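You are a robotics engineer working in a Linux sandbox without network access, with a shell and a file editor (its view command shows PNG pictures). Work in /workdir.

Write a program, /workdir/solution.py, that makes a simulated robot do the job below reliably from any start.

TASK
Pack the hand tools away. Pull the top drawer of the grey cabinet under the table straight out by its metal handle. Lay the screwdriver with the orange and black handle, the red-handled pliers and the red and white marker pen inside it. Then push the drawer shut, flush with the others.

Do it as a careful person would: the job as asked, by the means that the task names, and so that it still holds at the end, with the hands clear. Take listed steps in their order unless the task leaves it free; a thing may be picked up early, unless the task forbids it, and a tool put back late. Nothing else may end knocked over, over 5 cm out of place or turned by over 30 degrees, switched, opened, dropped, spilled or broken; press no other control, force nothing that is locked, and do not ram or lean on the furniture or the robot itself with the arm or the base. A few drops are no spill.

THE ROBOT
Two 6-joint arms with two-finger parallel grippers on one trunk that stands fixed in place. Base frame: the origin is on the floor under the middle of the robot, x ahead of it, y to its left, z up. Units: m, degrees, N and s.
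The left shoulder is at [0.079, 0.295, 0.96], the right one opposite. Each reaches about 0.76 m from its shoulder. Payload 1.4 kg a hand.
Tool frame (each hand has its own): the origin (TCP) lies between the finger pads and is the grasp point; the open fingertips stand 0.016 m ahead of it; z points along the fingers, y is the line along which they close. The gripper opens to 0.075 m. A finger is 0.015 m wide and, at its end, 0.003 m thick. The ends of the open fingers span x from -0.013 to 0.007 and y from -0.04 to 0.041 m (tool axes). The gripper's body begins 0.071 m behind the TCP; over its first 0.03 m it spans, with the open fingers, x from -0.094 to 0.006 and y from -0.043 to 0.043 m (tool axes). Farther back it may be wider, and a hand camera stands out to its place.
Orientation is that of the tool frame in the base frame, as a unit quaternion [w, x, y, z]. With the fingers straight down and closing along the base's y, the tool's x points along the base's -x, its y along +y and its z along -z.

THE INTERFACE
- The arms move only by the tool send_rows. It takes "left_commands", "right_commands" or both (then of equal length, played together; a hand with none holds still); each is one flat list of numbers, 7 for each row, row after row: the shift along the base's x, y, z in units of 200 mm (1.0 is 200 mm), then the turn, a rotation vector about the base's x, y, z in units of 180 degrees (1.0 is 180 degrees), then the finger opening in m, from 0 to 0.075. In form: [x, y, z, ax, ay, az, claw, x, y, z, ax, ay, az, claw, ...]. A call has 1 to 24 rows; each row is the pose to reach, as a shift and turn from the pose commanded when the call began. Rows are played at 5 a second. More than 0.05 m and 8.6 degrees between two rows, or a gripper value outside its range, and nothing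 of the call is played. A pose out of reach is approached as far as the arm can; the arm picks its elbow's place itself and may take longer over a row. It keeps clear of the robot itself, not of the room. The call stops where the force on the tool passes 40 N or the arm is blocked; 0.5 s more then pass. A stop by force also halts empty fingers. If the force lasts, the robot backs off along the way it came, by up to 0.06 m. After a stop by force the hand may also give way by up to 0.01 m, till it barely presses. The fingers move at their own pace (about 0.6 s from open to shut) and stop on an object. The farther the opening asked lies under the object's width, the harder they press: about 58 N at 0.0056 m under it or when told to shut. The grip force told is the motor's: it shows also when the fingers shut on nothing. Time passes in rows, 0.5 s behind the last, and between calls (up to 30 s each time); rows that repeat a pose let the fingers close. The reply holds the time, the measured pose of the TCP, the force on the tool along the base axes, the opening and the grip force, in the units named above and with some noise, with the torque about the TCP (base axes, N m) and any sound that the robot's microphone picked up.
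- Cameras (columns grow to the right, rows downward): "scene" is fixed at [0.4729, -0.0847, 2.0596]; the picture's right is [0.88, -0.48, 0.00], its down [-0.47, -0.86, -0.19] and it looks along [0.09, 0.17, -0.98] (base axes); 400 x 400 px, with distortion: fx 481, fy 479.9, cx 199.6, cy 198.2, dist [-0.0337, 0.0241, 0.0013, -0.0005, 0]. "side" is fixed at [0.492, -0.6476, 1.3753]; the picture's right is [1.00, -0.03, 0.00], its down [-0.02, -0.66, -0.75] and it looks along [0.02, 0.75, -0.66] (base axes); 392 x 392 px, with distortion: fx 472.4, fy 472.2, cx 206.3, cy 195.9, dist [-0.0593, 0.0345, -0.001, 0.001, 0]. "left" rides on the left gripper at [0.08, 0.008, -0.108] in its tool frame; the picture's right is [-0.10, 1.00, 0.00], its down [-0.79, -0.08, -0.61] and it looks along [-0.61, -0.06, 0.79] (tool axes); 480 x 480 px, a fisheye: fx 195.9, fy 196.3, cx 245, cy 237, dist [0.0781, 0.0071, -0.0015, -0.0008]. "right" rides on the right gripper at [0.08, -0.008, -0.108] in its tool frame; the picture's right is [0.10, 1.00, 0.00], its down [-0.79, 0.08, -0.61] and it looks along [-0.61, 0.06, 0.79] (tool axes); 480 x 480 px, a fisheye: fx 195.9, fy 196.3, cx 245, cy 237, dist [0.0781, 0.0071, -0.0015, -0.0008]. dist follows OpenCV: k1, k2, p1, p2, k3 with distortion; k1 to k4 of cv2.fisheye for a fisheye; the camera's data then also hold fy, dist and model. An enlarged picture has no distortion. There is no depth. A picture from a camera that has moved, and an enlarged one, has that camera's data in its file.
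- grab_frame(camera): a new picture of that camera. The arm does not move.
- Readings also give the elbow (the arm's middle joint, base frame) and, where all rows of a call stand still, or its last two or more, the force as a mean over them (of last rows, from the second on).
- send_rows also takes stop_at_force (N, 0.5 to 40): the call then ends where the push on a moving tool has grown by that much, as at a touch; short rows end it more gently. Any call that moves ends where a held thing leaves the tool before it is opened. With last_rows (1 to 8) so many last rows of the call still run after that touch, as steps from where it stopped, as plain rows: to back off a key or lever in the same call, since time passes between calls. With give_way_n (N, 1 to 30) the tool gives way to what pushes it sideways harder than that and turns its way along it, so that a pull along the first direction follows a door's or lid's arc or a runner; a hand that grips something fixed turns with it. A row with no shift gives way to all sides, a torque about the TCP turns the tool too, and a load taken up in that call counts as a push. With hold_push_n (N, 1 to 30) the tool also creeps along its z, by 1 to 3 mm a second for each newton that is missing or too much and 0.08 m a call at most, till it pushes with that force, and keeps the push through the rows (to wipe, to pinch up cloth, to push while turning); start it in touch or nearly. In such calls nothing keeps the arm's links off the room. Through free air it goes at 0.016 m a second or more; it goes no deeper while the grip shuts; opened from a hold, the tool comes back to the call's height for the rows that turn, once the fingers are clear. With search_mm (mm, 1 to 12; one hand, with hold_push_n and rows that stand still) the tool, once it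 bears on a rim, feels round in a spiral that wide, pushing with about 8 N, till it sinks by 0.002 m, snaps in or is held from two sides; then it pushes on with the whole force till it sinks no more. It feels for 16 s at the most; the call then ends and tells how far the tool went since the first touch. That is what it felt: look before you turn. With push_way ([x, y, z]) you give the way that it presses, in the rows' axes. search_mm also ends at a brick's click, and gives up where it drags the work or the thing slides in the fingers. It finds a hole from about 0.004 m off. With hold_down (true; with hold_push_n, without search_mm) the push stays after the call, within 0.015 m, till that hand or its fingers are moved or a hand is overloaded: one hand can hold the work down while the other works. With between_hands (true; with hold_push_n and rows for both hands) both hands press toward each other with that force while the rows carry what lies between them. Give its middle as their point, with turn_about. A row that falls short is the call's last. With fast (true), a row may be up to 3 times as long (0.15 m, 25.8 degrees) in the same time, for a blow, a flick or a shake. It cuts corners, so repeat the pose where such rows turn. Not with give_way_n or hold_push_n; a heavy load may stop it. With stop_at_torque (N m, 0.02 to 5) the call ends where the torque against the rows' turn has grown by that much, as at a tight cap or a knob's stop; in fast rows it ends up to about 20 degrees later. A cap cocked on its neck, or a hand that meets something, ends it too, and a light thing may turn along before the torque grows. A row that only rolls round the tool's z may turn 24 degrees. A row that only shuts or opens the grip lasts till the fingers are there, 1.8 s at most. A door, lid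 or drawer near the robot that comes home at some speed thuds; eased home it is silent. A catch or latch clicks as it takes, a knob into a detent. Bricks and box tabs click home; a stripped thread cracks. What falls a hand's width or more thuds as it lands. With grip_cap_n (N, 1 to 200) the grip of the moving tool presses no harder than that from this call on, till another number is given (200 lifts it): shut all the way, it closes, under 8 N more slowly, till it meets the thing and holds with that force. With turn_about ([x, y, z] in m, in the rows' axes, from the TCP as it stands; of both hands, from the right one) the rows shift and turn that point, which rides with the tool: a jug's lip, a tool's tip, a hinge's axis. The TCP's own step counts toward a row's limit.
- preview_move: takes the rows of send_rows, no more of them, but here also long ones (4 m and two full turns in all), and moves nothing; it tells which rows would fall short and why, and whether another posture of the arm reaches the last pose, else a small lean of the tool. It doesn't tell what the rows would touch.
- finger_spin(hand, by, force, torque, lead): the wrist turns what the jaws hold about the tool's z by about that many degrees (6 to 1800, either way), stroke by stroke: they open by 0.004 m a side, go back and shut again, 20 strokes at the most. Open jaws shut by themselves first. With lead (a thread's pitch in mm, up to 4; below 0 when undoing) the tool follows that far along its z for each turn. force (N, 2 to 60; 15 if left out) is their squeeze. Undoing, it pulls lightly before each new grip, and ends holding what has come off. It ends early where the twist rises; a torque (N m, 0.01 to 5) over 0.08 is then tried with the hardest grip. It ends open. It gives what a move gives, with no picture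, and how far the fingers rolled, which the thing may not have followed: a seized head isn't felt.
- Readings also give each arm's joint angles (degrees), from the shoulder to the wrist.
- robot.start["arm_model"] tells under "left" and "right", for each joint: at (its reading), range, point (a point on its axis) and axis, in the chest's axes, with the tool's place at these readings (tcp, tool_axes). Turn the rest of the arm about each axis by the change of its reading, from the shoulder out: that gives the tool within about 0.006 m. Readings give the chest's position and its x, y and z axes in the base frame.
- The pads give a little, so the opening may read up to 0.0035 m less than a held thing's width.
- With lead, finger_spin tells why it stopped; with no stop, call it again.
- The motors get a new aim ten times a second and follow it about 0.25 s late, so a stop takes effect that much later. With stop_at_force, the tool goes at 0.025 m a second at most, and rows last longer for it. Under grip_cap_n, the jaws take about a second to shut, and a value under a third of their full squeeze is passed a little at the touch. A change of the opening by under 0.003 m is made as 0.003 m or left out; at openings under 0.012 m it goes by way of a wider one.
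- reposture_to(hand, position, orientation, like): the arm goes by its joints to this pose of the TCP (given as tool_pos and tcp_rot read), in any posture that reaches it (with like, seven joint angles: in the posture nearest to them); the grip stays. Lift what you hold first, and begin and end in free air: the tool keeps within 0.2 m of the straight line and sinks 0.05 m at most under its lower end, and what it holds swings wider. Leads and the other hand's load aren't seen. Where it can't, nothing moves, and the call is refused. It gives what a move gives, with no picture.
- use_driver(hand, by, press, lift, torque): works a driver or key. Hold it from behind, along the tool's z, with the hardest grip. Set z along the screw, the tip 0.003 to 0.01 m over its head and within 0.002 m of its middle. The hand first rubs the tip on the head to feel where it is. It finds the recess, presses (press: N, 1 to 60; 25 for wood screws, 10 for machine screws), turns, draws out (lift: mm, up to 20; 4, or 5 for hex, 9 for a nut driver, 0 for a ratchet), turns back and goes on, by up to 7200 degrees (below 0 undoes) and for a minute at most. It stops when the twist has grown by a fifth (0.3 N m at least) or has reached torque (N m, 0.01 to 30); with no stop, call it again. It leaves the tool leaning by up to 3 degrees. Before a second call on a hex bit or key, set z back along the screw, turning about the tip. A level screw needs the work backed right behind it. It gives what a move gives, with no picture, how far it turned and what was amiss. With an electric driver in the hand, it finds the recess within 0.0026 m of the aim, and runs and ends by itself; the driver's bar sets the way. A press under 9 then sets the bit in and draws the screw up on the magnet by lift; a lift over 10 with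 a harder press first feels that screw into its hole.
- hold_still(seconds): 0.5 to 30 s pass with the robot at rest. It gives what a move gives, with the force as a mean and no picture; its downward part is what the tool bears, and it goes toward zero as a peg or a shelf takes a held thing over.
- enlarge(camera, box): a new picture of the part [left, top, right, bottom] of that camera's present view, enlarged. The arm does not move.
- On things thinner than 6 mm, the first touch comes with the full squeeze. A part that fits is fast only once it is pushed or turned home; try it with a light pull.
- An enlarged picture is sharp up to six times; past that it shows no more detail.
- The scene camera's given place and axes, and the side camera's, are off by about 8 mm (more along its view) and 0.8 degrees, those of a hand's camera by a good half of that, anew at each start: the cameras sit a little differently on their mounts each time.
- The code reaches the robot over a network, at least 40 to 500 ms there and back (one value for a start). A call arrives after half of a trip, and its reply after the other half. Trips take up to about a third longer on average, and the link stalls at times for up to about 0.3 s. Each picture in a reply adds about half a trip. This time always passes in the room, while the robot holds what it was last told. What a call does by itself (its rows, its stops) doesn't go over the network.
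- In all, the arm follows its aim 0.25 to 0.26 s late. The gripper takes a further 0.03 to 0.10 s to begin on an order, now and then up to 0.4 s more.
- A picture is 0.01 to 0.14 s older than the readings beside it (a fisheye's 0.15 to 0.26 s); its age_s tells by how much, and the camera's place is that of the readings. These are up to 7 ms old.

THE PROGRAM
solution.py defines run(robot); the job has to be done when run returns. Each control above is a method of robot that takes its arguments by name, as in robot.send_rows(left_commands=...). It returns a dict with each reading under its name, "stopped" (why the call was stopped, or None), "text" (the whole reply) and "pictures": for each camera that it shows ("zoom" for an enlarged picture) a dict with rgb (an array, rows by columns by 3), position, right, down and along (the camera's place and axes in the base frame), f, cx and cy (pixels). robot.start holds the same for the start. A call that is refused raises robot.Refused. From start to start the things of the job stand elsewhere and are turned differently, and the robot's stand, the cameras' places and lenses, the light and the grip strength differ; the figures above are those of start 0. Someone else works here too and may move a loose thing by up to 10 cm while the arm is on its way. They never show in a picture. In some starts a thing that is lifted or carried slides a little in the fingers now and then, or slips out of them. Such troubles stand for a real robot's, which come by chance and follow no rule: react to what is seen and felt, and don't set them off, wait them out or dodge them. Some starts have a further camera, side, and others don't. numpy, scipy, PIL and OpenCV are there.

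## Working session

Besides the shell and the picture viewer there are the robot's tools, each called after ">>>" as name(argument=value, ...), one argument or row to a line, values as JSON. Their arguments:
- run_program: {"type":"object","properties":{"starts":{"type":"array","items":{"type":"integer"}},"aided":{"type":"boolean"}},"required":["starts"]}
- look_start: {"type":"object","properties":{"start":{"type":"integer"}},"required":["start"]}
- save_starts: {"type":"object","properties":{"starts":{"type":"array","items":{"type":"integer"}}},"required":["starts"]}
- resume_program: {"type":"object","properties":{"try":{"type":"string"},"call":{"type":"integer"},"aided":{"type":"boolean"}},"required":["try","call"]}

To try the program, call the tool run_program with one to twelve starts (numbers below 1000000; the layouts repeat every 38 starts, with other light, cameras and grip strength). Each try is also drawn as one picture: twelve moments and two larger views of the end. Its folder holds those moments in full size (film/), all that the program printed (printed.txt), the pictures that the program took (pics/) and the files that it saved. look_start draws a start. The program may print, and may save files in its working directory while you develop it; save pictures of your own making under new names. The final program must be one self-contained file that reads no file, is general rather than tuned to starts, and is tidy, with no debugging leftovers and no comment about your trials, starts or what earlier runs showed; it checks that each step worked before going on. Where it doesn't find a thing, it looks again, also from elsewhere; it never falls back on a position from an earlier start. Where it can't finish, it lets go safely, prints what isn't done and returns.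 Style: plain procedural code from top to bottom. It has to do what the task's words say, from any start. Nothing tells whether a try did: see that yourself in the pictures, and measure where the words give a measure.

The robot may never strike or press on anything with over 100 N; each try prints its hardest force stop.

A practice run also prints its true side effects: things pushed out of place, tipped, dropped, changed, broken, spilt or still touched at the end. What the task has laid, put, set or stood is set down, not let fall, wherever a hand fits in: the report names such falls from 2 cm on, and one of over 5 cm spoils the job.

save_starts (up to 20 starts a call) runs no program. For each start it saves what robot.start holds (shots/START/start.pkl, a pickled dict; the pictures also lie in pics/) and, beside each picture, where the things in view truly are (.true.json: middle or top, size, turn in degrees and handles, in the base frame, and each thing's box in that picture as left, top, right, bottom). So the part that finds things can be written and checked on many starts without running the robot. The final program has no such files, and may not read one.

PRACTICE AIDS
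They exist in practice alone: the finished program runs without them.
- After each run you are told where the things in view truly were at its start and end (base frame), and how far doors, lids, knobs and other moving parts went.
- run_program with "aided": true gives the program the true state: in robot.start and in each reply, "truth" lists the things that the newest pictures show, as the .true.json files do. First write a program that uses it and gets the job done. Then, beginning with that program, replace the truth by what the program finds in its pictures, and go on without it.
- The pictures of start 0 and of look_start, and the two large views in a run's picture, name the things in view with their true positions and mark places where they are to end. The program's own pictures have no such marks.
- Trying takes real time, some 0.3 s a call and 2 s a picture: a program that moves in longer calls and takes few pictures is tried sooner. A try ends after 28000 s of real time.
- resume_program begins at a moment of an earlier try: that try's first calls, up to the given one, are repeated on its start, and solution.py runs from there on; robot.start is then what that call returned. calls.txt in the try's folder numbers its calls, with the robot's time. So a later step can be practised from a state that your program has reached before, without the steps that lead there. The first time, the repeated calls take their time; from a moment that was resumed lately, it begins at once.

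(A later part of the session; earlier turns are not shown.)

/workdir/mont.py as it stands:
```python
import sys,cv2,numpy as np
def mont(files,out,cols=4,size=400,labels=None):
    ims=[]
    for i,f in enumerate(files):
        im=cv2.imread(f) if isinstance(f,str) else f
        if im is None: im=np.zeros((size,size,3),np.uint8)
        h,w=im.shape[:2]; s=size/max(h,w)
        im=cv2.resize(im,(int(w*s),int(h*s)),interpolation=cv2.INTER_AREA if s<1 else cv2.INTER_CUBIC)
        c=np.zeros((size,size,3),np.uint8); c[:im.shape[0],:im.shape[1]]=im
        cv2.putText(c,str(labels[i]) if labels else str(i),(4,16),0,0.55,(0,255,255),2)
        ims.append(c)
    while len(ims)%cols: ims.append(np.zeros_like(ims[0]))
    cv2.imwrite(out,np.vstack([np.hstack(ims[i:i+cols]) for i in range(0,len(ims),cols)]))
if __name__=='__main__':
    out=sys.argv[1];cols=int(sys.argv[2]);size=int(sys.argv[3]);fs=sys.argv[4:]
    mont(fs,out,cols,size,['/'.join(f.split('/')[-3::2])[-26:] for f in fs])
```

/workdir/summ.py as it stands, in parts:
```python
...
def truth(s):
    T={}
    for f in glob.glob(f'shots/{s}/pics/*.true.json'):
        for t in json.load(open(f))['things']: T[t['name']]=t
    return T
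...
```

View /workdir/v/a.png

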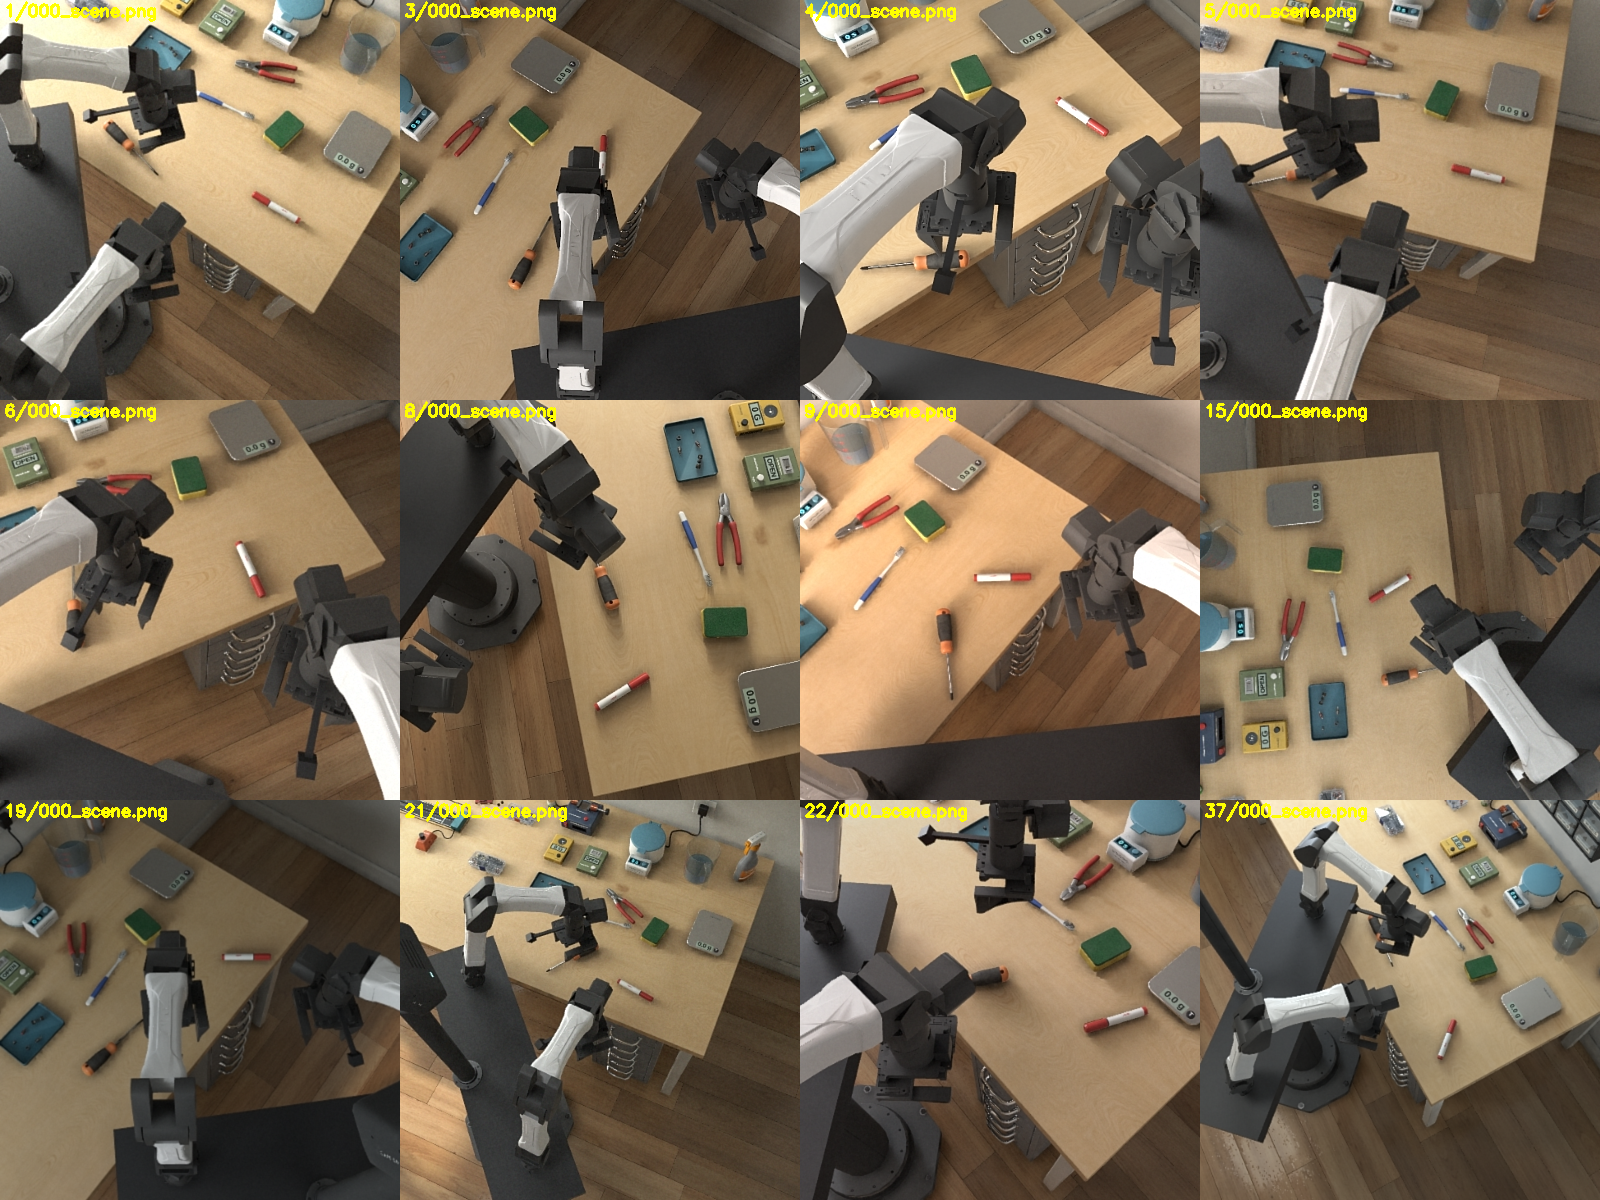

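View /workdir/v/b.png

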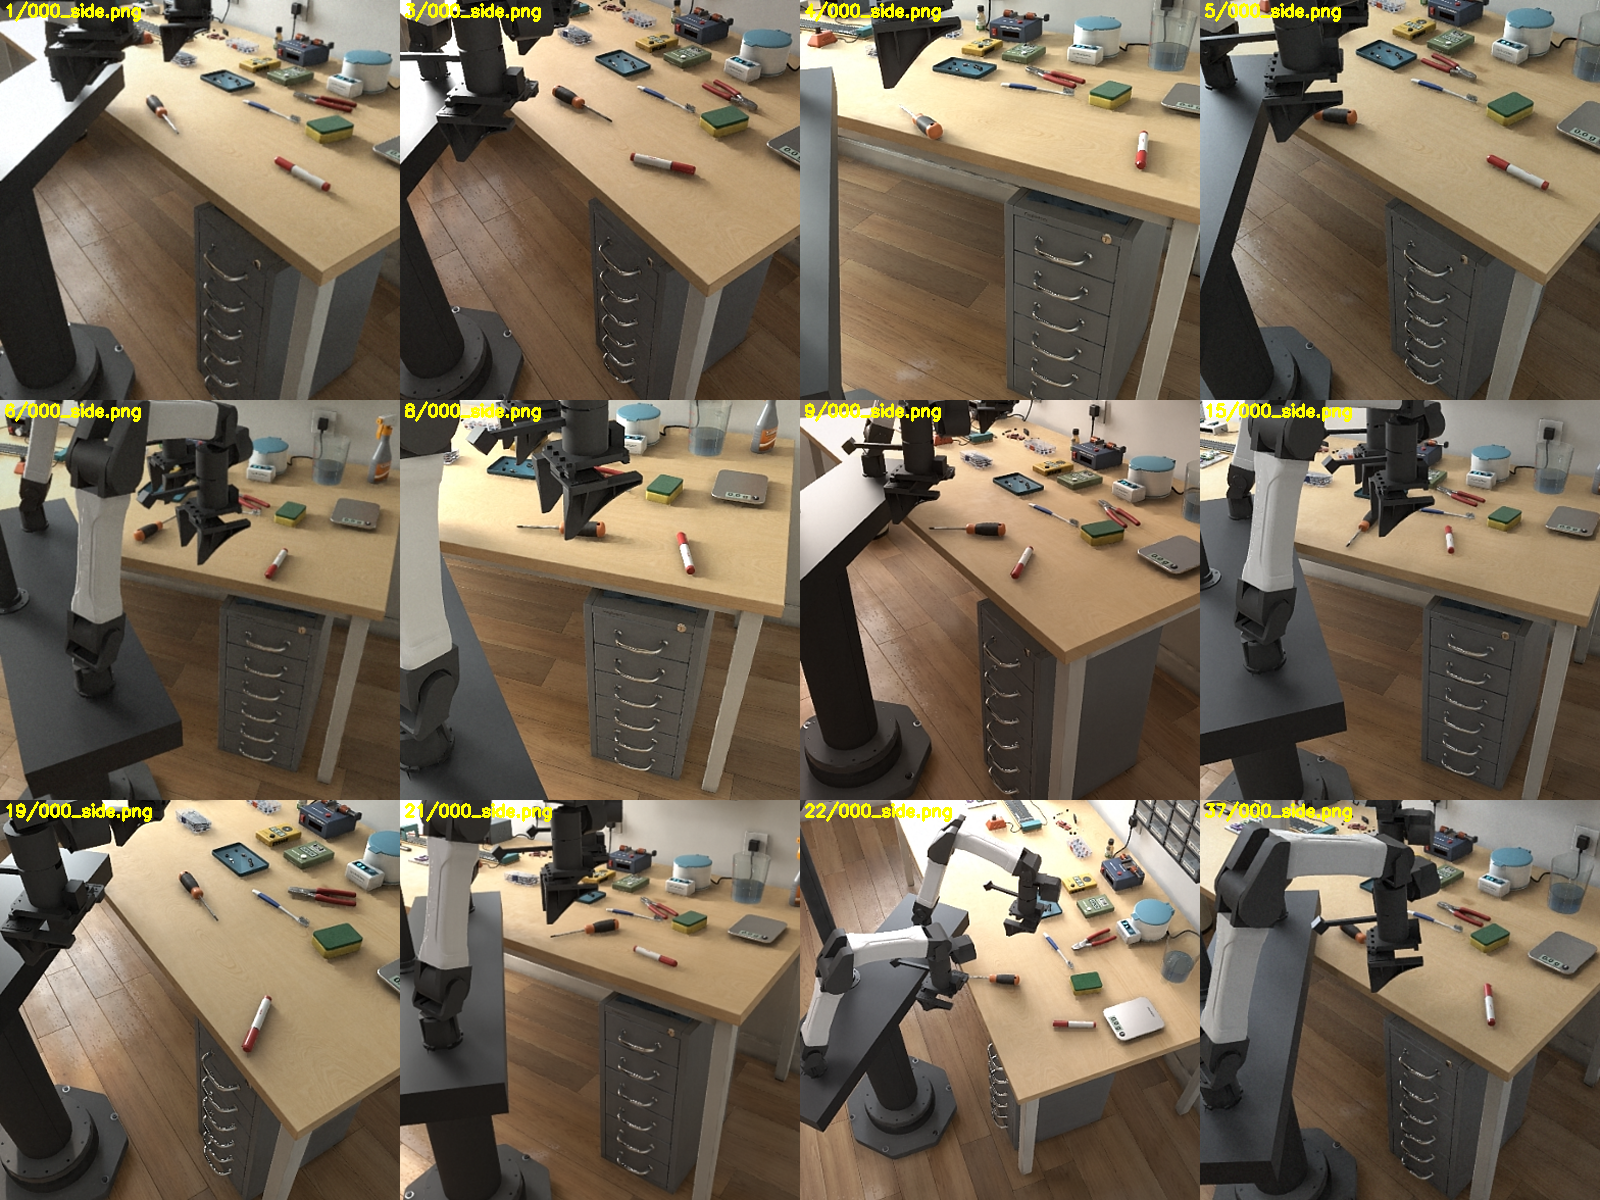

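```bash
cd /workdir; cat > kin.py <<'E'
import numpy as np, pickle
from scipy.spatial.transform import Rotation as Ro
from scipy.optimize import least_squares
def rot(axis,deg):
    a=np.array(axis,float); a/=np.linalg.norm(a); t=np.radians(deg)
    K=np.array([[0,-a[2],a[1]],[a[2],0,-a[0]],[-a[1],a[0],0]])
    return np.eye(3)+np.sin(t)*K+(1-np.cos(t))*K@K
def fk(m,q,chest=np.array([0,0,0.96])):
    R=np.eye(3);t=np.zeros(3);pts=[];axs=[]
    for i in range(7):
        p=R@np.array(m['point'][i])+t; a=R@np.array(m['axis'][i]); pts.append(p+chest);axs.append(a)
        if not np.any(a): continue
        Ri=rot(a,q[i]-m['at'][i]); R=Ri@R; t=Ri@(t-p)+p
    return R@np.array(m['tcp'])+t+chest, R@np.array(m['tool_axes']).T, np.array(pts),np.array(axs)
if __name__=='__main__':
    np.set_printoptions(precision=4,suppress=True)
    for s in (0,9):
      d=pickle.load(open(f'shots/{s}/start.pkl','rb'))
      for h in ('left','right'):
        m=d['arm_model'][h]
        p,R,pts,axs=fk(m,[0,0,0,90,0,90,0]); print(h,p,'\n',R,'\n',np.hstack([pts,axs]))
    m0=pickle.load(open(f'shots/0/start.pkl','rb'))['arm_model']
    for s in range(10):
      d=pickle.load(open(f'shots/{s}/start.pkl','rb'))
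      for h in ('left','right'):
        p,R,_,_=fk(m0[h],d[h+'_joint angles']);q=d[h+'_tcp_rot']
        print(s,h,d[h+'_joint angles'],p-d[h+'_tool_pos'],np.degrees((Ro.from_matrix(R)*Ro.from_quat(q[1:]+q[:1]).inv()).as_rotvec()))
E
python3 kin.py; python3 mont.py v/a.png 2 800 shots/8/pics/000_side.png shots/4/pics/000_side.png shots/4/pics/000_scene.png shots/22/pics/000_side.png
```

```text
left [0.5653 0.3    1.24  ] 
 [[ 0.0001 -0.      1.    ]
 [ 0.      1.      0.    ]
 [-1.      0.      0.0001]] 
 [[ 0.06    0.3     0.9191  0.      0.     -1.    ]
 [ 0.08    0.2999  0.96    0.      1.      0.    ]
 [ 0.08    0.2999  0.96    0.      0.      0.    ]
 [ 0.08    0.3     1.224   0.      1.      0.    ]
 [ 0.325   0.3     1.284   0.      1.      0.    ]
 [ 0.399   0.3     1.3235 -0.0001  0.      1.0001]
 [ 0.4343  0.3     1.284  -1.     -0.     -0.0001]]
right [ 0.5653 -0.3     1.24  ] 
 [[-0.      0.0001  1.    ]
 [-0.0001  1.     -0.0001]
 [-1.     -0.0001 -0.    ]] 
 [[ 0.06   -0.3     0.9191  0.      0.      1.    ]
 [ 0.08   -0.3     0.96    0.0001  1.      0.    ]
 [ 0.08   -0.3     0.96    0.      0.      0.    ]
 [ 0.08   -0.2999  1.224   0.0001  1.     -0.    ]
 [ 0.325  -0.3     1.284   0.0001  1.     -0.    ]
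 [ 0.3991 -0.3     1.3235 -0.0001  0.     -1.    ]
 [ 0.4343 -0.3     1.284   1.     -0.0001 -0.    ]]
left [0.5652 0.3    1.24  ] 
 [[-0.0001 -0.      1.    ]
 [-0.0001  1.      0.    ]
 [-1.     -0.     -0.0001]] 
 [[ 0.06    0.3     0.9191  0.      0.     -1.    ]
 [ 0.08    0.3     0.96   -0.      1.      0.    ]
 [ 0.08    0.3     0.96    0.      0.      0.    ]
 [ 0.08    0.2999  1.224  -0.      1.     -0.    ]
 [ 0.325   0.3     1.284  -0.      1.     -0.    ]
 [ 0.399   0.3     1.3236  0.0002  0.      1.    ]
 [ 0.4343  0.3     1.284  -1.     -0.      0.0001]]
right [ 0.5652 -0.3     1.24  ] 
 [[-0.0001 -0.0001  1.    ]
 [-0.      1.      0.0001]
 [-1.     -0.     -0.    ]] 
 [[ 0.06   -0.3     0.9191  0.      0.      1.    ]
 [ 0.08   -0.2999  0.96    0.      1.      0.    ]
 [ 0.08   -0.2999  0.96    0.      0.      0.    ]
 [ 0.08   -0.2999  1.224   0.      1.      0.    ]
 [ 0.325  -0.2999  1.2839  0.      1.      0.    ]
 [ 0.399  -0.3     1.3234 -0.      0.     -1.    ]
 [ 0.4343 -0.3     1.284   1.      0.0001 -0.    ]]
0 left [14.3, 11.0, 0.0, 100.0, 68.9, 89.5, 14.3] [ 0.0003 -0.0003  0.0001] [-0.0483 -0.0925 -0.0029]
0 right [45.5, 20.0, 0.0, 77.6, 82.2, 90.1, 45.3] [-0.0004 -0.0003  0.0001] [-0.0465  0.131  -0.0301]
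1 left [6.4, 11.2, 0.0, 99.9, 69.1, 90.0, 6.4] [ 0.0002 -0.0002 -0.0002] [ 0.0255 -0.0345 -0.0029]
1 right [44.0, 16.6, 0.0, 84.3, 78.8, 90.3, 43.8] [ 0.0001 -0.0002 -0.0001] [-0.0118 -0.0814 -0.0307]
2 left [12.2, 8.0, 0.0, 98.9, 73.0, 89.4, 12.3] [-0.0002  0.0001 -0.0001] [-0.0319  0.0257  0.0965]
2 right [44.6, 18.0, 0.0, 91.0, 70.6, 89.5, 44.4] [ 0.      0.0002 -0.0001] [ 0.0602 -0.0502 -0.0285]
3 left [13.4, 9.5, 0.0, 94.3, 75.9, 89.5, 13.5] [ 0.0001 -0.      0.    ] [ 0.0197  0.0486 -0.1335]
3 right [36.2, 24.6, 0.0, 81.9, 73.4, 90.2, 35.9] [-0.0005 -0.      0.0002] [0.0072 0.1449 0.0698]
4 left [25.1, 5.6, 0.0, 95.6, 78.8, 89.5, 25.1] [-0.0001  0.0004 -0.    ] [ 0.0073 -0.022  -0.0028]
4 right [42.4, 13.7, 0.0, 82.7, 83.6, 89.5, 42.0] [-0.0001  0.0003  0.0002] [ 0.0233 -0.1235  0.055 ]
5 left [26.8, 8.3, 0.0, 89.9, 81.4, 90.4, 26.7] [ 0.0002 -0.0002 -0.0001] [ 0.064  -0.0839  0.0134]
5 right [43.2, 15.1, 0.0, 84.1, 79.6, 90.2, 42.9] [0.0001 0.0001 0.0002] [ 0.0965  0.0174 -0.0457]
6 left [20.7, 20.1, 0.0, 88.1, 71.6, 90.3, 20.7] [-0.0002 -0.0002  0.0003] [-0.1318  0.0459 -0.0025]
6 right [29.0, 12.3, 0.0, 92.0, 75.4, 89.6, 29.2] [ 0.0003 -0.0001 -0.0001] [ 0.0331  0.0474 -0.0849]
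7 left [12.5, 8.6, 0.0, 102.9, 68.4, 90.1, 12.5] [-0.0004  0.0002 -0.    ] [-0.0359  0.1055 -0.0027]
7 right [47.0, 22.9, 0.0, 75.5, 79.2, 89.5, 46.8] [ 0.0002  0.0001 -0.0005] [ 0.0267 -0.0175  0.095 ]
8 left [17.7, 15.4, 0.0, 88.1, 76.1, 90.4, 17.7] [-0.      0.0001 -0.0001] [ 0.0331  0.0659 -0.1157]
8 right [29.1, 12.5, 0.0, 83.6, 83.7, 89.6, 28.9] [ 0.0002 -0.0004  0.    ] [ 0.0989  0.0194 -0.0292]
9 left [-35.9, 24.0, 0.0, 82.8, 72.5, 90.5, -35.8] [0.0001 0.0001 0.0003] [ 0.0182 -0.0461 -0.0146]
9 right [32.8, 18.7, 0.0, 90.0, 71.0, 89.5, 32.6] [ 0.     -0.      0.0003] [ 0.1204  0.0178 -0.0286]
```

View /workdir/v/a.png

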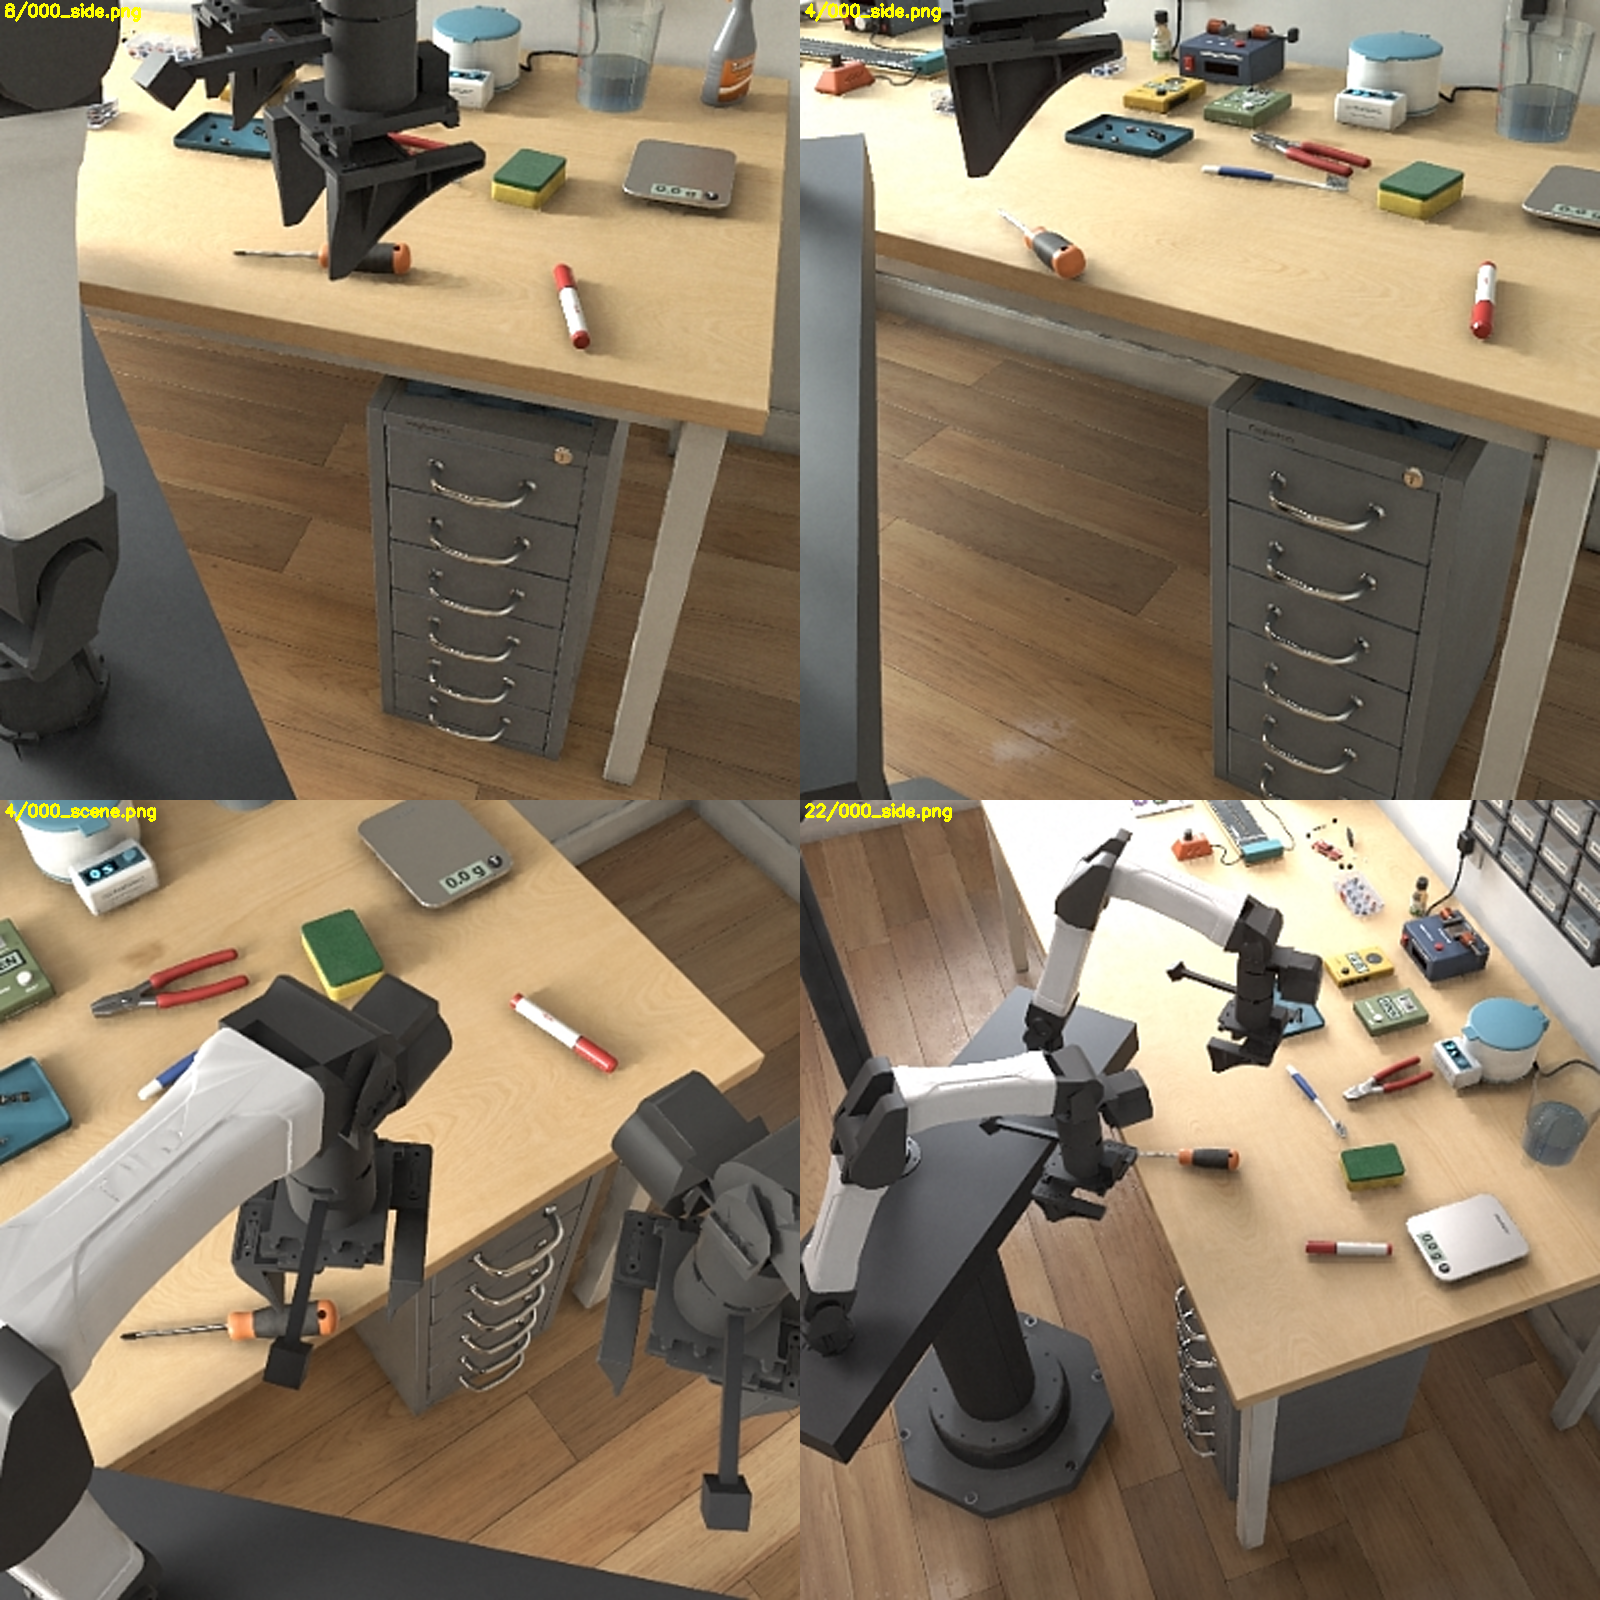

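```bash
cd /workdir; cat > cam.py <<'E'
import numpy as np, cv2, pickle, json
def project(pic,P):
    P=np.asarray(P,float)
    d=P-np.asarray(pic['position'])
    x=d@np.asarray(pic['right']);y=d@np.asarray(pic['down']);z=d@np.asarray(pic['along'])
    k=pic.get('dist')
    if pic.get('model')=='fisheye':
        r=np.hypot(x,y)+1e-12; t=np.arctan2(r,z);t2=t*t
        s=t*(1+t2*(k[0]+t2*(k[1]+t2*(k[2]+t2*k[3]))))/r
        a,b=x*s,y*s; bad=t>1.3
    else:
        bad=z<1e-3; z=np.maximum(z,1e-3); a,b=x/z,y/z
        if k is not None and len(k):
            r2=a*a+b*b; s=1+r2*(k[0]+r2*(k[1]+r2*k[4]))
            a,b=a*s+2*k[2]*a*b+k[3]*(r2+2*a*a), b*s+k[2]*(r2+2*b*b)+2*k[3]*a*b
    uv=np.stack([pic['f']*a+pic['cx'],pic.get('fy',pic['f'])*b+pic['cy']],-1)
    return np.where(bad[...,None],-1e4,uv)
def rect(pic,o,ex,ey,w,h,res):
    X,Y=np.meshgrid(np.arange(w)*res,np.arange(h)*res)
    P=np.asarray(o)+X[...,None]*np.asarray(ex)+Y[...,None]*np.asarray(ey)
    uv=project(pic,P).astype(np.float32)
    return cv2.remap(pic['rgb'],uv[...,0],uv[...,1],cv2.INTER_CUBIC)
def load(s): return pickle.load(open(f'shots/{s}/start.pkl','rb'))
E
cat > t1.py <<'E'
from cam import *; from summ import truth; from mont import mont
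ims=[];lab=[]
out=np.array([-1,-1,0])/2**.5; lat=np.array([1,-1,0])/2**.5
def grid(im,res,x0,y0,step=0.05):
    im=im[...,::-1].copy()
    for k in range(-30,30):
        x=int(round((k*step-x0)/res)); y=int(round((k*step-y0)/res))
        c=(0,0,255) if k==0 else (255,255,0)
        if 0<=x<im.shape[1]: im[::4,x]=c
        if 0<=y<im.shape[0]: im[y,::4]=c
    return im
for s,c in ((15,'scene'),(9,'scene')):
    d=load(s);H=np.array(truth(s)['top drawer']['handles'][0]);H[2]=0.76
    ims.append(grid(rect(d['pictures'][c],H-0.7*lat-0.8*out,lat,out,800,800,0.00125),0.00125,-0.7,-0.8));lab.append(s)
for s,c in ((8,'side'),(4,'side')):
    d=load(s);H=np.array(truth(s)['top drawer']['handles'][0])
    ims.append(grid(rect(d['pictures'][c],H-0.2*lat-0.04*out+[0,0,0.15],lat,[0,0,-1],800,800,0.0005),0.0005,-0.2,-0.15));lab.append(s)
mont(ims,'v/a.png',2,800,lab)
E
python3 t1.py
```

```text
(no output)
```

View /workdir/v/a.png

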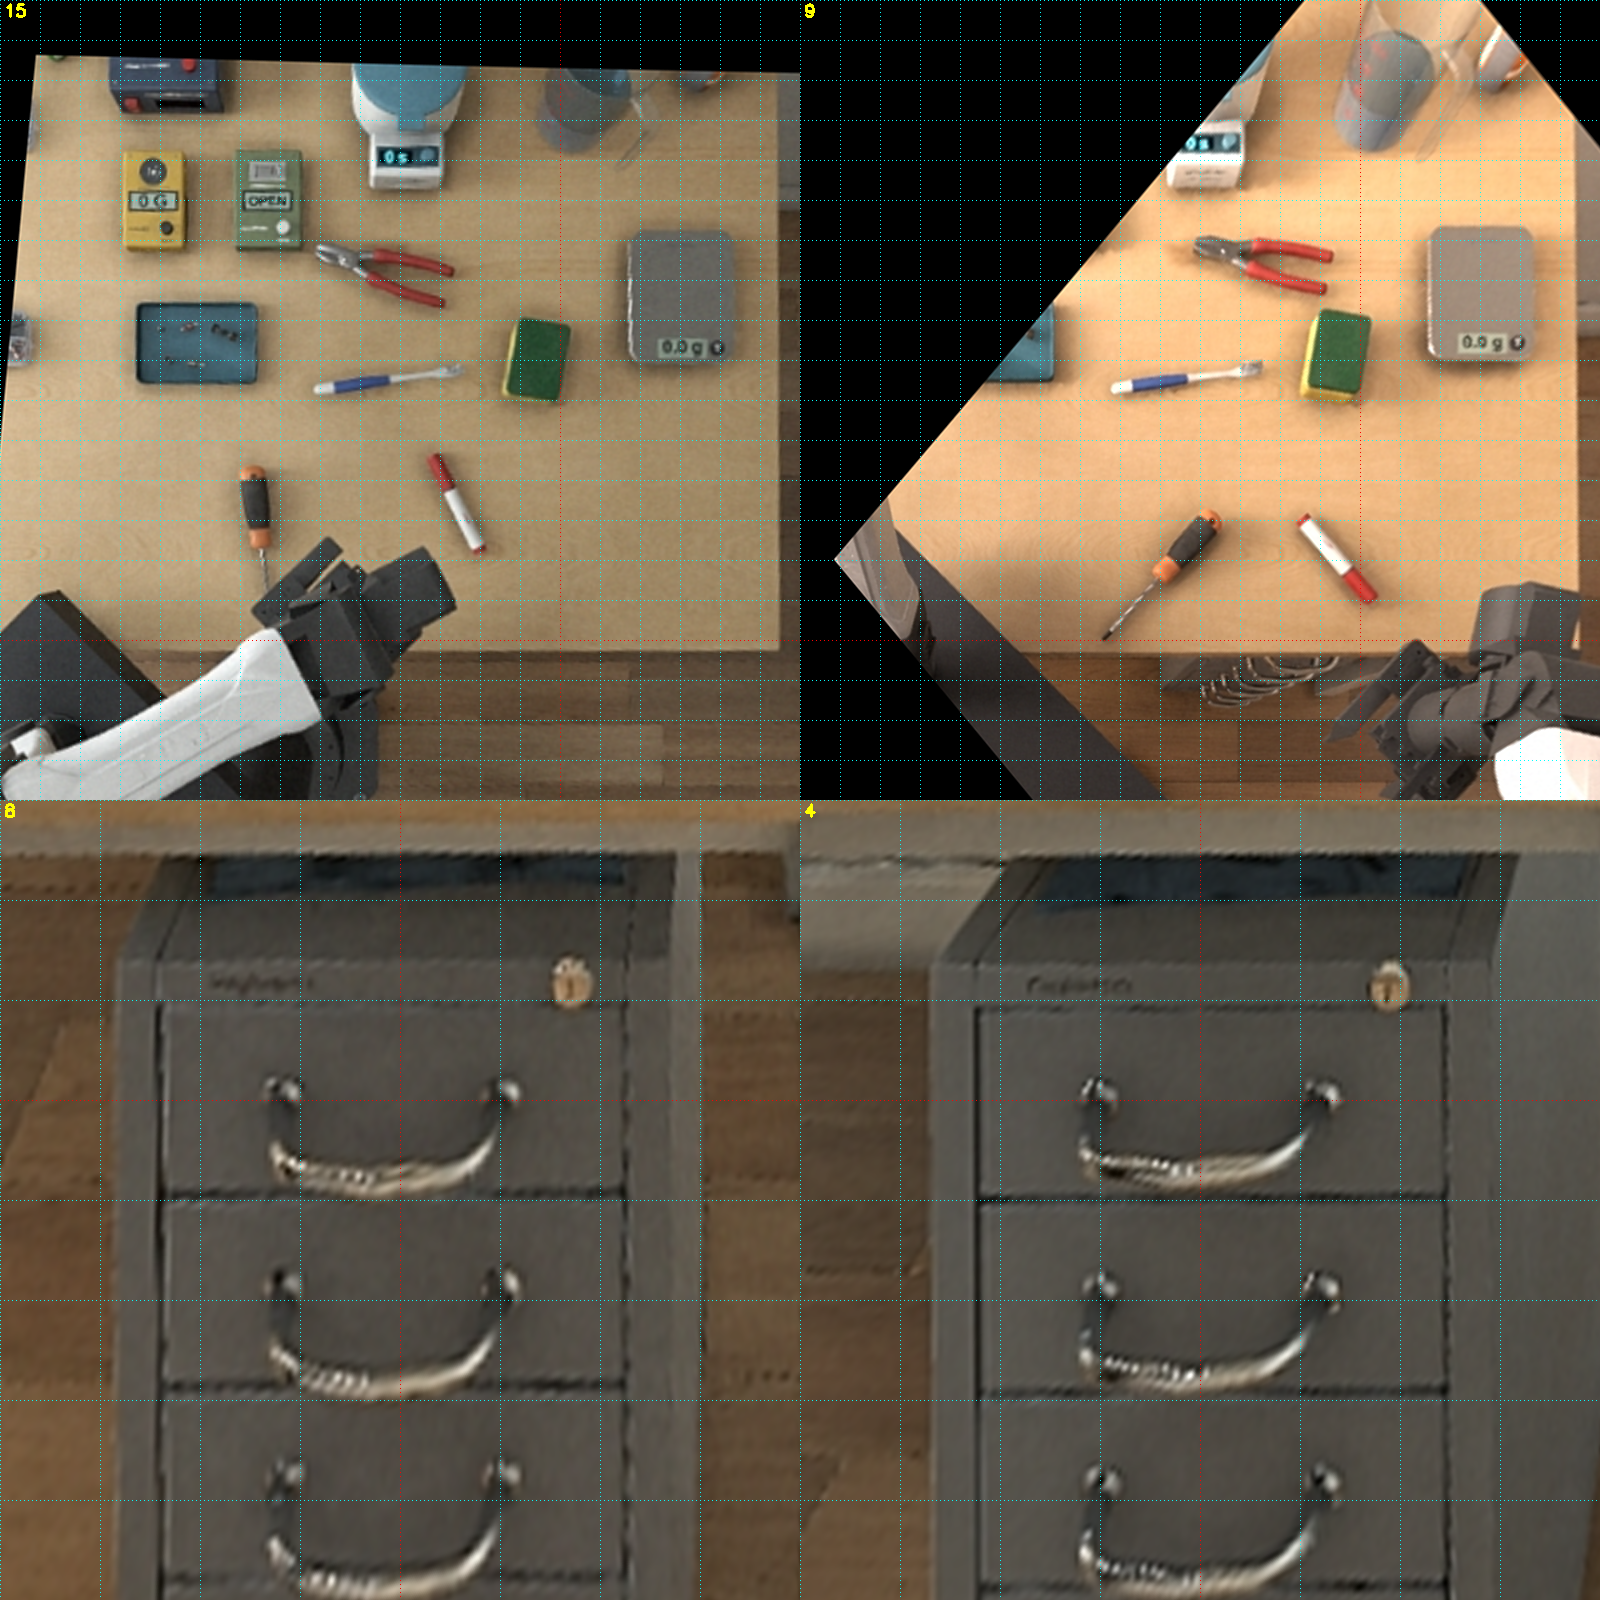

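```bash
cd /workdir; mkdir -p exp; cat > exp/base.py <<'E'
import numpy as np, cv2, pickle, time, os
from scipy.spatial.transform import Rotation as Ro
np.set_printoptions(precision=4,suppress=True,linewidth=200)
UP=np.array([0,0,1.])
S={}
def pose(h,r=None):
    r=r or S['r']; q=list(r[h+'_tcp_rot'])
    return np.array(r[h+'_tool_pos']),Ro.from_quat(q[1:]+q[:1]).as_matrix()
def down(yaw,tilt=0,az=None):
    c,s=np.cos(np.radians(yaw)),np.sin(np.radians(yaw))
    R=np.array([[-c,-s,0],[-s,c,0],[0,0,-1.]]).T
    a=np.radians(yaw if az is None else az)
    return Ro.from_rotvec(np.radians(tilt)*np.array([np.sin(a),-np.cos(a),0])).as_matrix()@R
def move(h,p=None,R=None,g=None,step=0.04,ang=8,hold=0,quiet=False,**kw):
    p0,R0=pose(h)
    if g is not None: S[h]=g
    g=S.get(h,0.075)
    d=np.zeros(3) if p is None else np.array(p)-p0
    w=np.zeros(3) if R is None else np.degrees(Ro.from_matrix(R@R0.T).as_rotvec())
    n=int(max(1,np.ceil(np.linalg.norm(d)/step),np.ceil(np.linalg.norm(w)/ang)))
    k=0
    while k<n:
        m=min(24-hold,n-k)
        rows=[]
        for i in list(range(1,m+1))+[m]*(hold if k+m==n else 0): rows+=list(d*i/n/0.2)+list(w*i/n/180)+[g]
        S['r']=r=S['robot'].send_rows(**{h+'_commands':[float(x) for x in rows]},**kw); k+=m
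        if r['stopped']: break
    p1,R1=pose(h)
    if not quiet: print(h,'t',r['clock'],'pos',p1,'err',(p1-p0-d)*1000,'aerr',np.degrees(Ro.from_matrix(R1@(R0 if R is None else R).T).as_rotvec()).round(1),'F',r[h+'_force'],'gap',r[h+'_finger_gap'],r[h+'_grip_force'],'q',r[h+'_joint angles'],r['stopped'])
    return r
def keep(name,r):
    pickle.dump(r,open(name+'.pkl','wb'))
def grab(c,name):
    S['r']=r=S['robot'].grab_frame(camera=c); keep(name,r); return r['pictures'][c]
def zoom(c,box,name):
    r=S['robot'].enlarge(camera=c,box=box); keep(name,r); return r['pictures']['zoom']
def init(robot):
    S['robot']=robot;S['r']=robot.start
def truth(name,r=None):
    for t in (r or S['robot'].start)['truth'] if isinstance((r or S['robot'].start)['truth'],list) else (r or S['robot'].start)['truth']['things']:
        if t['name']==name: return t
E
cat > exp/e1.py <<'E'
def run(robot):
    init(robot)
    print(os.getcwd())
    t=time.time()
    r=move('left',[0.2,0.55,1.0],down(60)); print(r['text']); print(r.keys(), r['pictures'].keys(),time.time()-t)
    move('right',[0.32,-0.36,1.0],down(-10))
    t=time.time()
    r=robot.grab_frame(camera='scene'); print(r['text'],r.keys(),time.time()-t); keep('scene',r)
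    t=time.time()
    r=robot.enlarge(camera='scene',box=[100,20,300,220]); print(r['text'],r.keys(),time.time()-t); keep('z0',r)
    print({a:(b if a!='rgb' else b.shape) for a,b in r['pictures']['zoom'].items()})
    r=robot.enlarge(camera='scene',box=[0,0,400,400]); keep('z1',r)
    print({a:(b if a!='rgb' else b.shape) for a,b in r['pictures']['zoom'].items()})
    H=np.array(truth('top drawer')['handles'][0]); out=np.array([-1,-1,0])/2**.5
    move('right',H+0.2*out+[0,0,0.3],down(45,20))
    R=down(45,55); move('right',H-0.15*R[:,2],R); move('right',H-0.15*R[:,2],R)
    r=robot.grab_frame(camera='right'); keep('r0',r)
    R=down(135,55,45); move('right',H-0.12*R[:,2],R); move('right',H-0.12*R[:,2],R)
    r=robot.grab_frame(camera='right'); keep('r1',r)
    move('right',H-0.06*R[:,2],R); move('right',H-0.06*R[:,2],R)
    r=robot.grab_frame(camera='right'); keep('r2',r)
    r=robot.enlarge(camera='right',box=[125,110,365,350]); keep('z2',r)
    print({a:(b if a!='rgb' else b.shape) for a,b in r['pictures']['zoom'].items()})
    r=robot.enlarge(camera='side',box=[40,100,300,360]); keep('z3',r)
    r=robot.preview_move(right_commands=[-1,-1,0,0,0,0,0.05]); print(r['text'], r.keys())
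    r=robot.hold_still(seconds=0.5); print(r['text'])
E
cat exp/base.py exp/e1.py > solution.py
```

```text
(no output)
```

>>> run_program(
  starts=[0],
  aided=true,
)

```text
start 0: the program ran to its end; ended at 24 s after 19 calls; force stops 0; side effects: none; picture: runs/003_start0/film.png
truly, at the start (base frame, m): top drawer middle [0.621, 0.168, 0.537], slid to 0.0 (shut 0.0, open 0.315); cross screwdriver middle [0.522, 0.294, 0.775], turned 21.0 degrees; pliers middle [0.706, 0.523, 0.768], turned -85.0 degrees; marker pen middle [0.738, 0.085, 0.769], turned -4.0 degrees; parts brush middle [0.594, 0.439, 0.768], turned -37.0 degrees
truly, at the end (base frame, m): top drawer middle [0.621, 0.168, 0.537], slid to 0.0 (shut 0.0, open 0.315); cross screwdriver middle [0.522, 0.294, 0.775], turned 21.0 degrees; pliers middle [0.706, 0.523, 0.768], turned -85.0 degrees; marker pen middle [0.738, 0.085, 0.769], turned -4.0 degrees; second drawer middle [0.621, 0.168, 0.441], slid to 0.0 (shut 0.0, open 0.315); cleaning rag middle [0.646, 0.192, 0.623], its own corners [[0.487, 0.183, 0.623], [0.648, 0.036, 0.624], [0.797, 0.198, 0.623], [0.636, 0.345, 0.624]], 100% lying open; third drawer middle [0.621, 0.168, 0.345], slid to 0.0 (shut 0.0, open 0.315); split tyre middle [0.417, 0.651, 0.767], turned -45.0 degrees; scorched armature middle [0.436, 0.623, 0.768], turned -53.0 degrees; chipped motor magnet middle [0.437, 0.685, 0.768], turned -45.0 degrees; brush holder middle [0.312, 0.801, 0.769], turned -45.0 degrees; parts tray middle [0.456, 0.64, 0.767], turned -45.0 degrees; parts box lid middle [0.27, 0.834, 0.786], turned to 6.8 degrees (shut 0.0, open 172.0); motor armature middle [0.465, 0.661, 0.768], turned -25.0 degrees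; slot car chassis middle [0.283, 0.828, 0.771], turned -45.0 degrees; body clip middle [0.319, 0.815, 0.769], turned -45.0 degrees
truly, parts that move: top drawer slides from 0 (shut) to 315 (open) mm: 0 at the start, 0 to 0 on the way, 0 at the end; parts box lid turns from 0 (shut) to 172 (open) degrees: 6.8 at the start, 6.8 to 6.8 on the way, 6.8 at the end; second drawer slides from 0 (shut) to 315 (open) mm: 0 at the start, 0 to 0 on the way, 0 at the end; third drawer slides from 0 (shut) to 315 (open) mm: 0 at the start, 0 to 0 on the way, 0 at the end
 [-1.8786 -1.8786  2.4   ] aerr [-0.3  0.6 -0. ] F [-5.3, -3.4, 1.5] gap 0.0749 0.2 q [34.5, 19.9, 0.0, 110.4, 30.7, 86.3, -9.8] None
right t 11.6 pos [ 0.4233 -0.0282  0.6394] err [1.1842 1.6842 1.3635] aerr [-0.6 -0.3  0.7] F [-0.1, 0.4, 4.3] gap 0.0749 0.1 q [34.2, 66.4, 0.0, 122.2, -62.9, 81.0, -7.2] None
right t 12.7 pos [ 0.4243 -0.0279  0.6395] err [2.1842 1.9842 1.4635] aerr [ 0.4 -0.3  0.1] F [0.2, 0.3, -1.0] gap 0.0749 0.0 q [34.0, 66.8, 0.0, 122.1, -64.0, 80.9, -6.2] None
right t 16.7 pos [ 0.439  -0.0143  0.6179] err [-0.4926 -1.7926 -2.9292] aerr [ 0.5  0.7 -0.6] F [0.2, -1.7, 0.8] gap 0.0749 0.1 q [41.2, 79.3, 0.0, 115.5, -69.6, 87.0, -91.2] None
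right t 17.8 pos [ 0.439  -0.0134  0.6185] err [-0.4926 -0.8926 -2.3292] aerr [-0.1 -0.   0. ] F [0.8, 0.8, -0.1] gap 0.0749 0.1 q [41.3, 79.3, 0.0, 115.5, -69.6, 87.0, -92.2] None
right t 19.6 pos [0.477  0.0248 0.5941] err [2.7537 2.5537 7.6854] aerr [ 0.4 -0.7  0.5] F [-1.8, -3.2, 4.7] gap 0.0749 0.1 q [41.8, 86.2, 0.0, 97.8, -59.7, 87.1, -92.2] None
right t 20.7 pos [0.4729 0.0226 0.5852] err [-1.3463  0.3537 -1.2146] aerr [-0.1 -0.1  0.1] F [0.2, -1.6, 4.4] gap 0.0749 0.1 q [42.0, 87.3, 0.0, 97.3, -59.5, 87.5, -91.8] None
{'position': array([ 0.4699, -0.0929,  0.6532]), 'right': array([-0.3337, -0.4739, -0.8149]), 'down': array([-0.9427,  0.1679,  0.2884]), 'along': array([ 0.0001,  0.8644, -0.5027]), 'f': 311.7, 'cx': 239.8, 'cy': 256.9, 'age_s': 0.202, 'rgb': (480, 480, 3)}
right hand would fall short: row 1 (row 1: joint 4 at its end (1 is at the shoulder); short by 0.155 m and 0.0 degrees; no clear posture reaches the last pose from here) dict_keys(['stopped', 'text', 'right hand would fall short', 'truth', 'pictures'])
clock: 24.1
left_tool_pos: [0.1971, 0.5506, 1.0006]
left_tcp_rot: [0.001, -0.5, 0.866, 0.002]
left_force: [-0.7, -2.1, -2.3]
left_mean force: [-1.23, -2.26, -1.54]
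left_ft_torque: [0.02, 0.0, 0.02]
left_finger_gap: 0.0749
left_grip_force: 0.1
left_joint angles: [-61.1, 12.6, 0.0, 85.8, 81.4, 90.1, -1.1]
left_elbow: [0.0971, 0.368, 1.2181]
right_tool_pos: [0.4729, 0.0227, 0.5851]
right_tcp_rot: [-0.426, 0.82, -0.338, 0.177]
right_force: [-1.8, -2.2, 3.1]
right_mean force: [-0.68, -1.5, 2.98]
right_ft_torque: [0.06, -0.04, 0.06]
right_finger_gap: 0.0749
right_grip_force: 0.1
right_joint angles: [42.0, 87.3, 0.0, 97.2, -59.4, 87.5, -91.8]
right_elbow: [0.2711, -0.1101, 0.9719]
chest position: [-0.0, 0.0001, 0.9601]
chest axes: [[1.0, 0.0, 0.0], [0.0, 1.0, 0.0], [0.0, 0.0, 1.0]]
```

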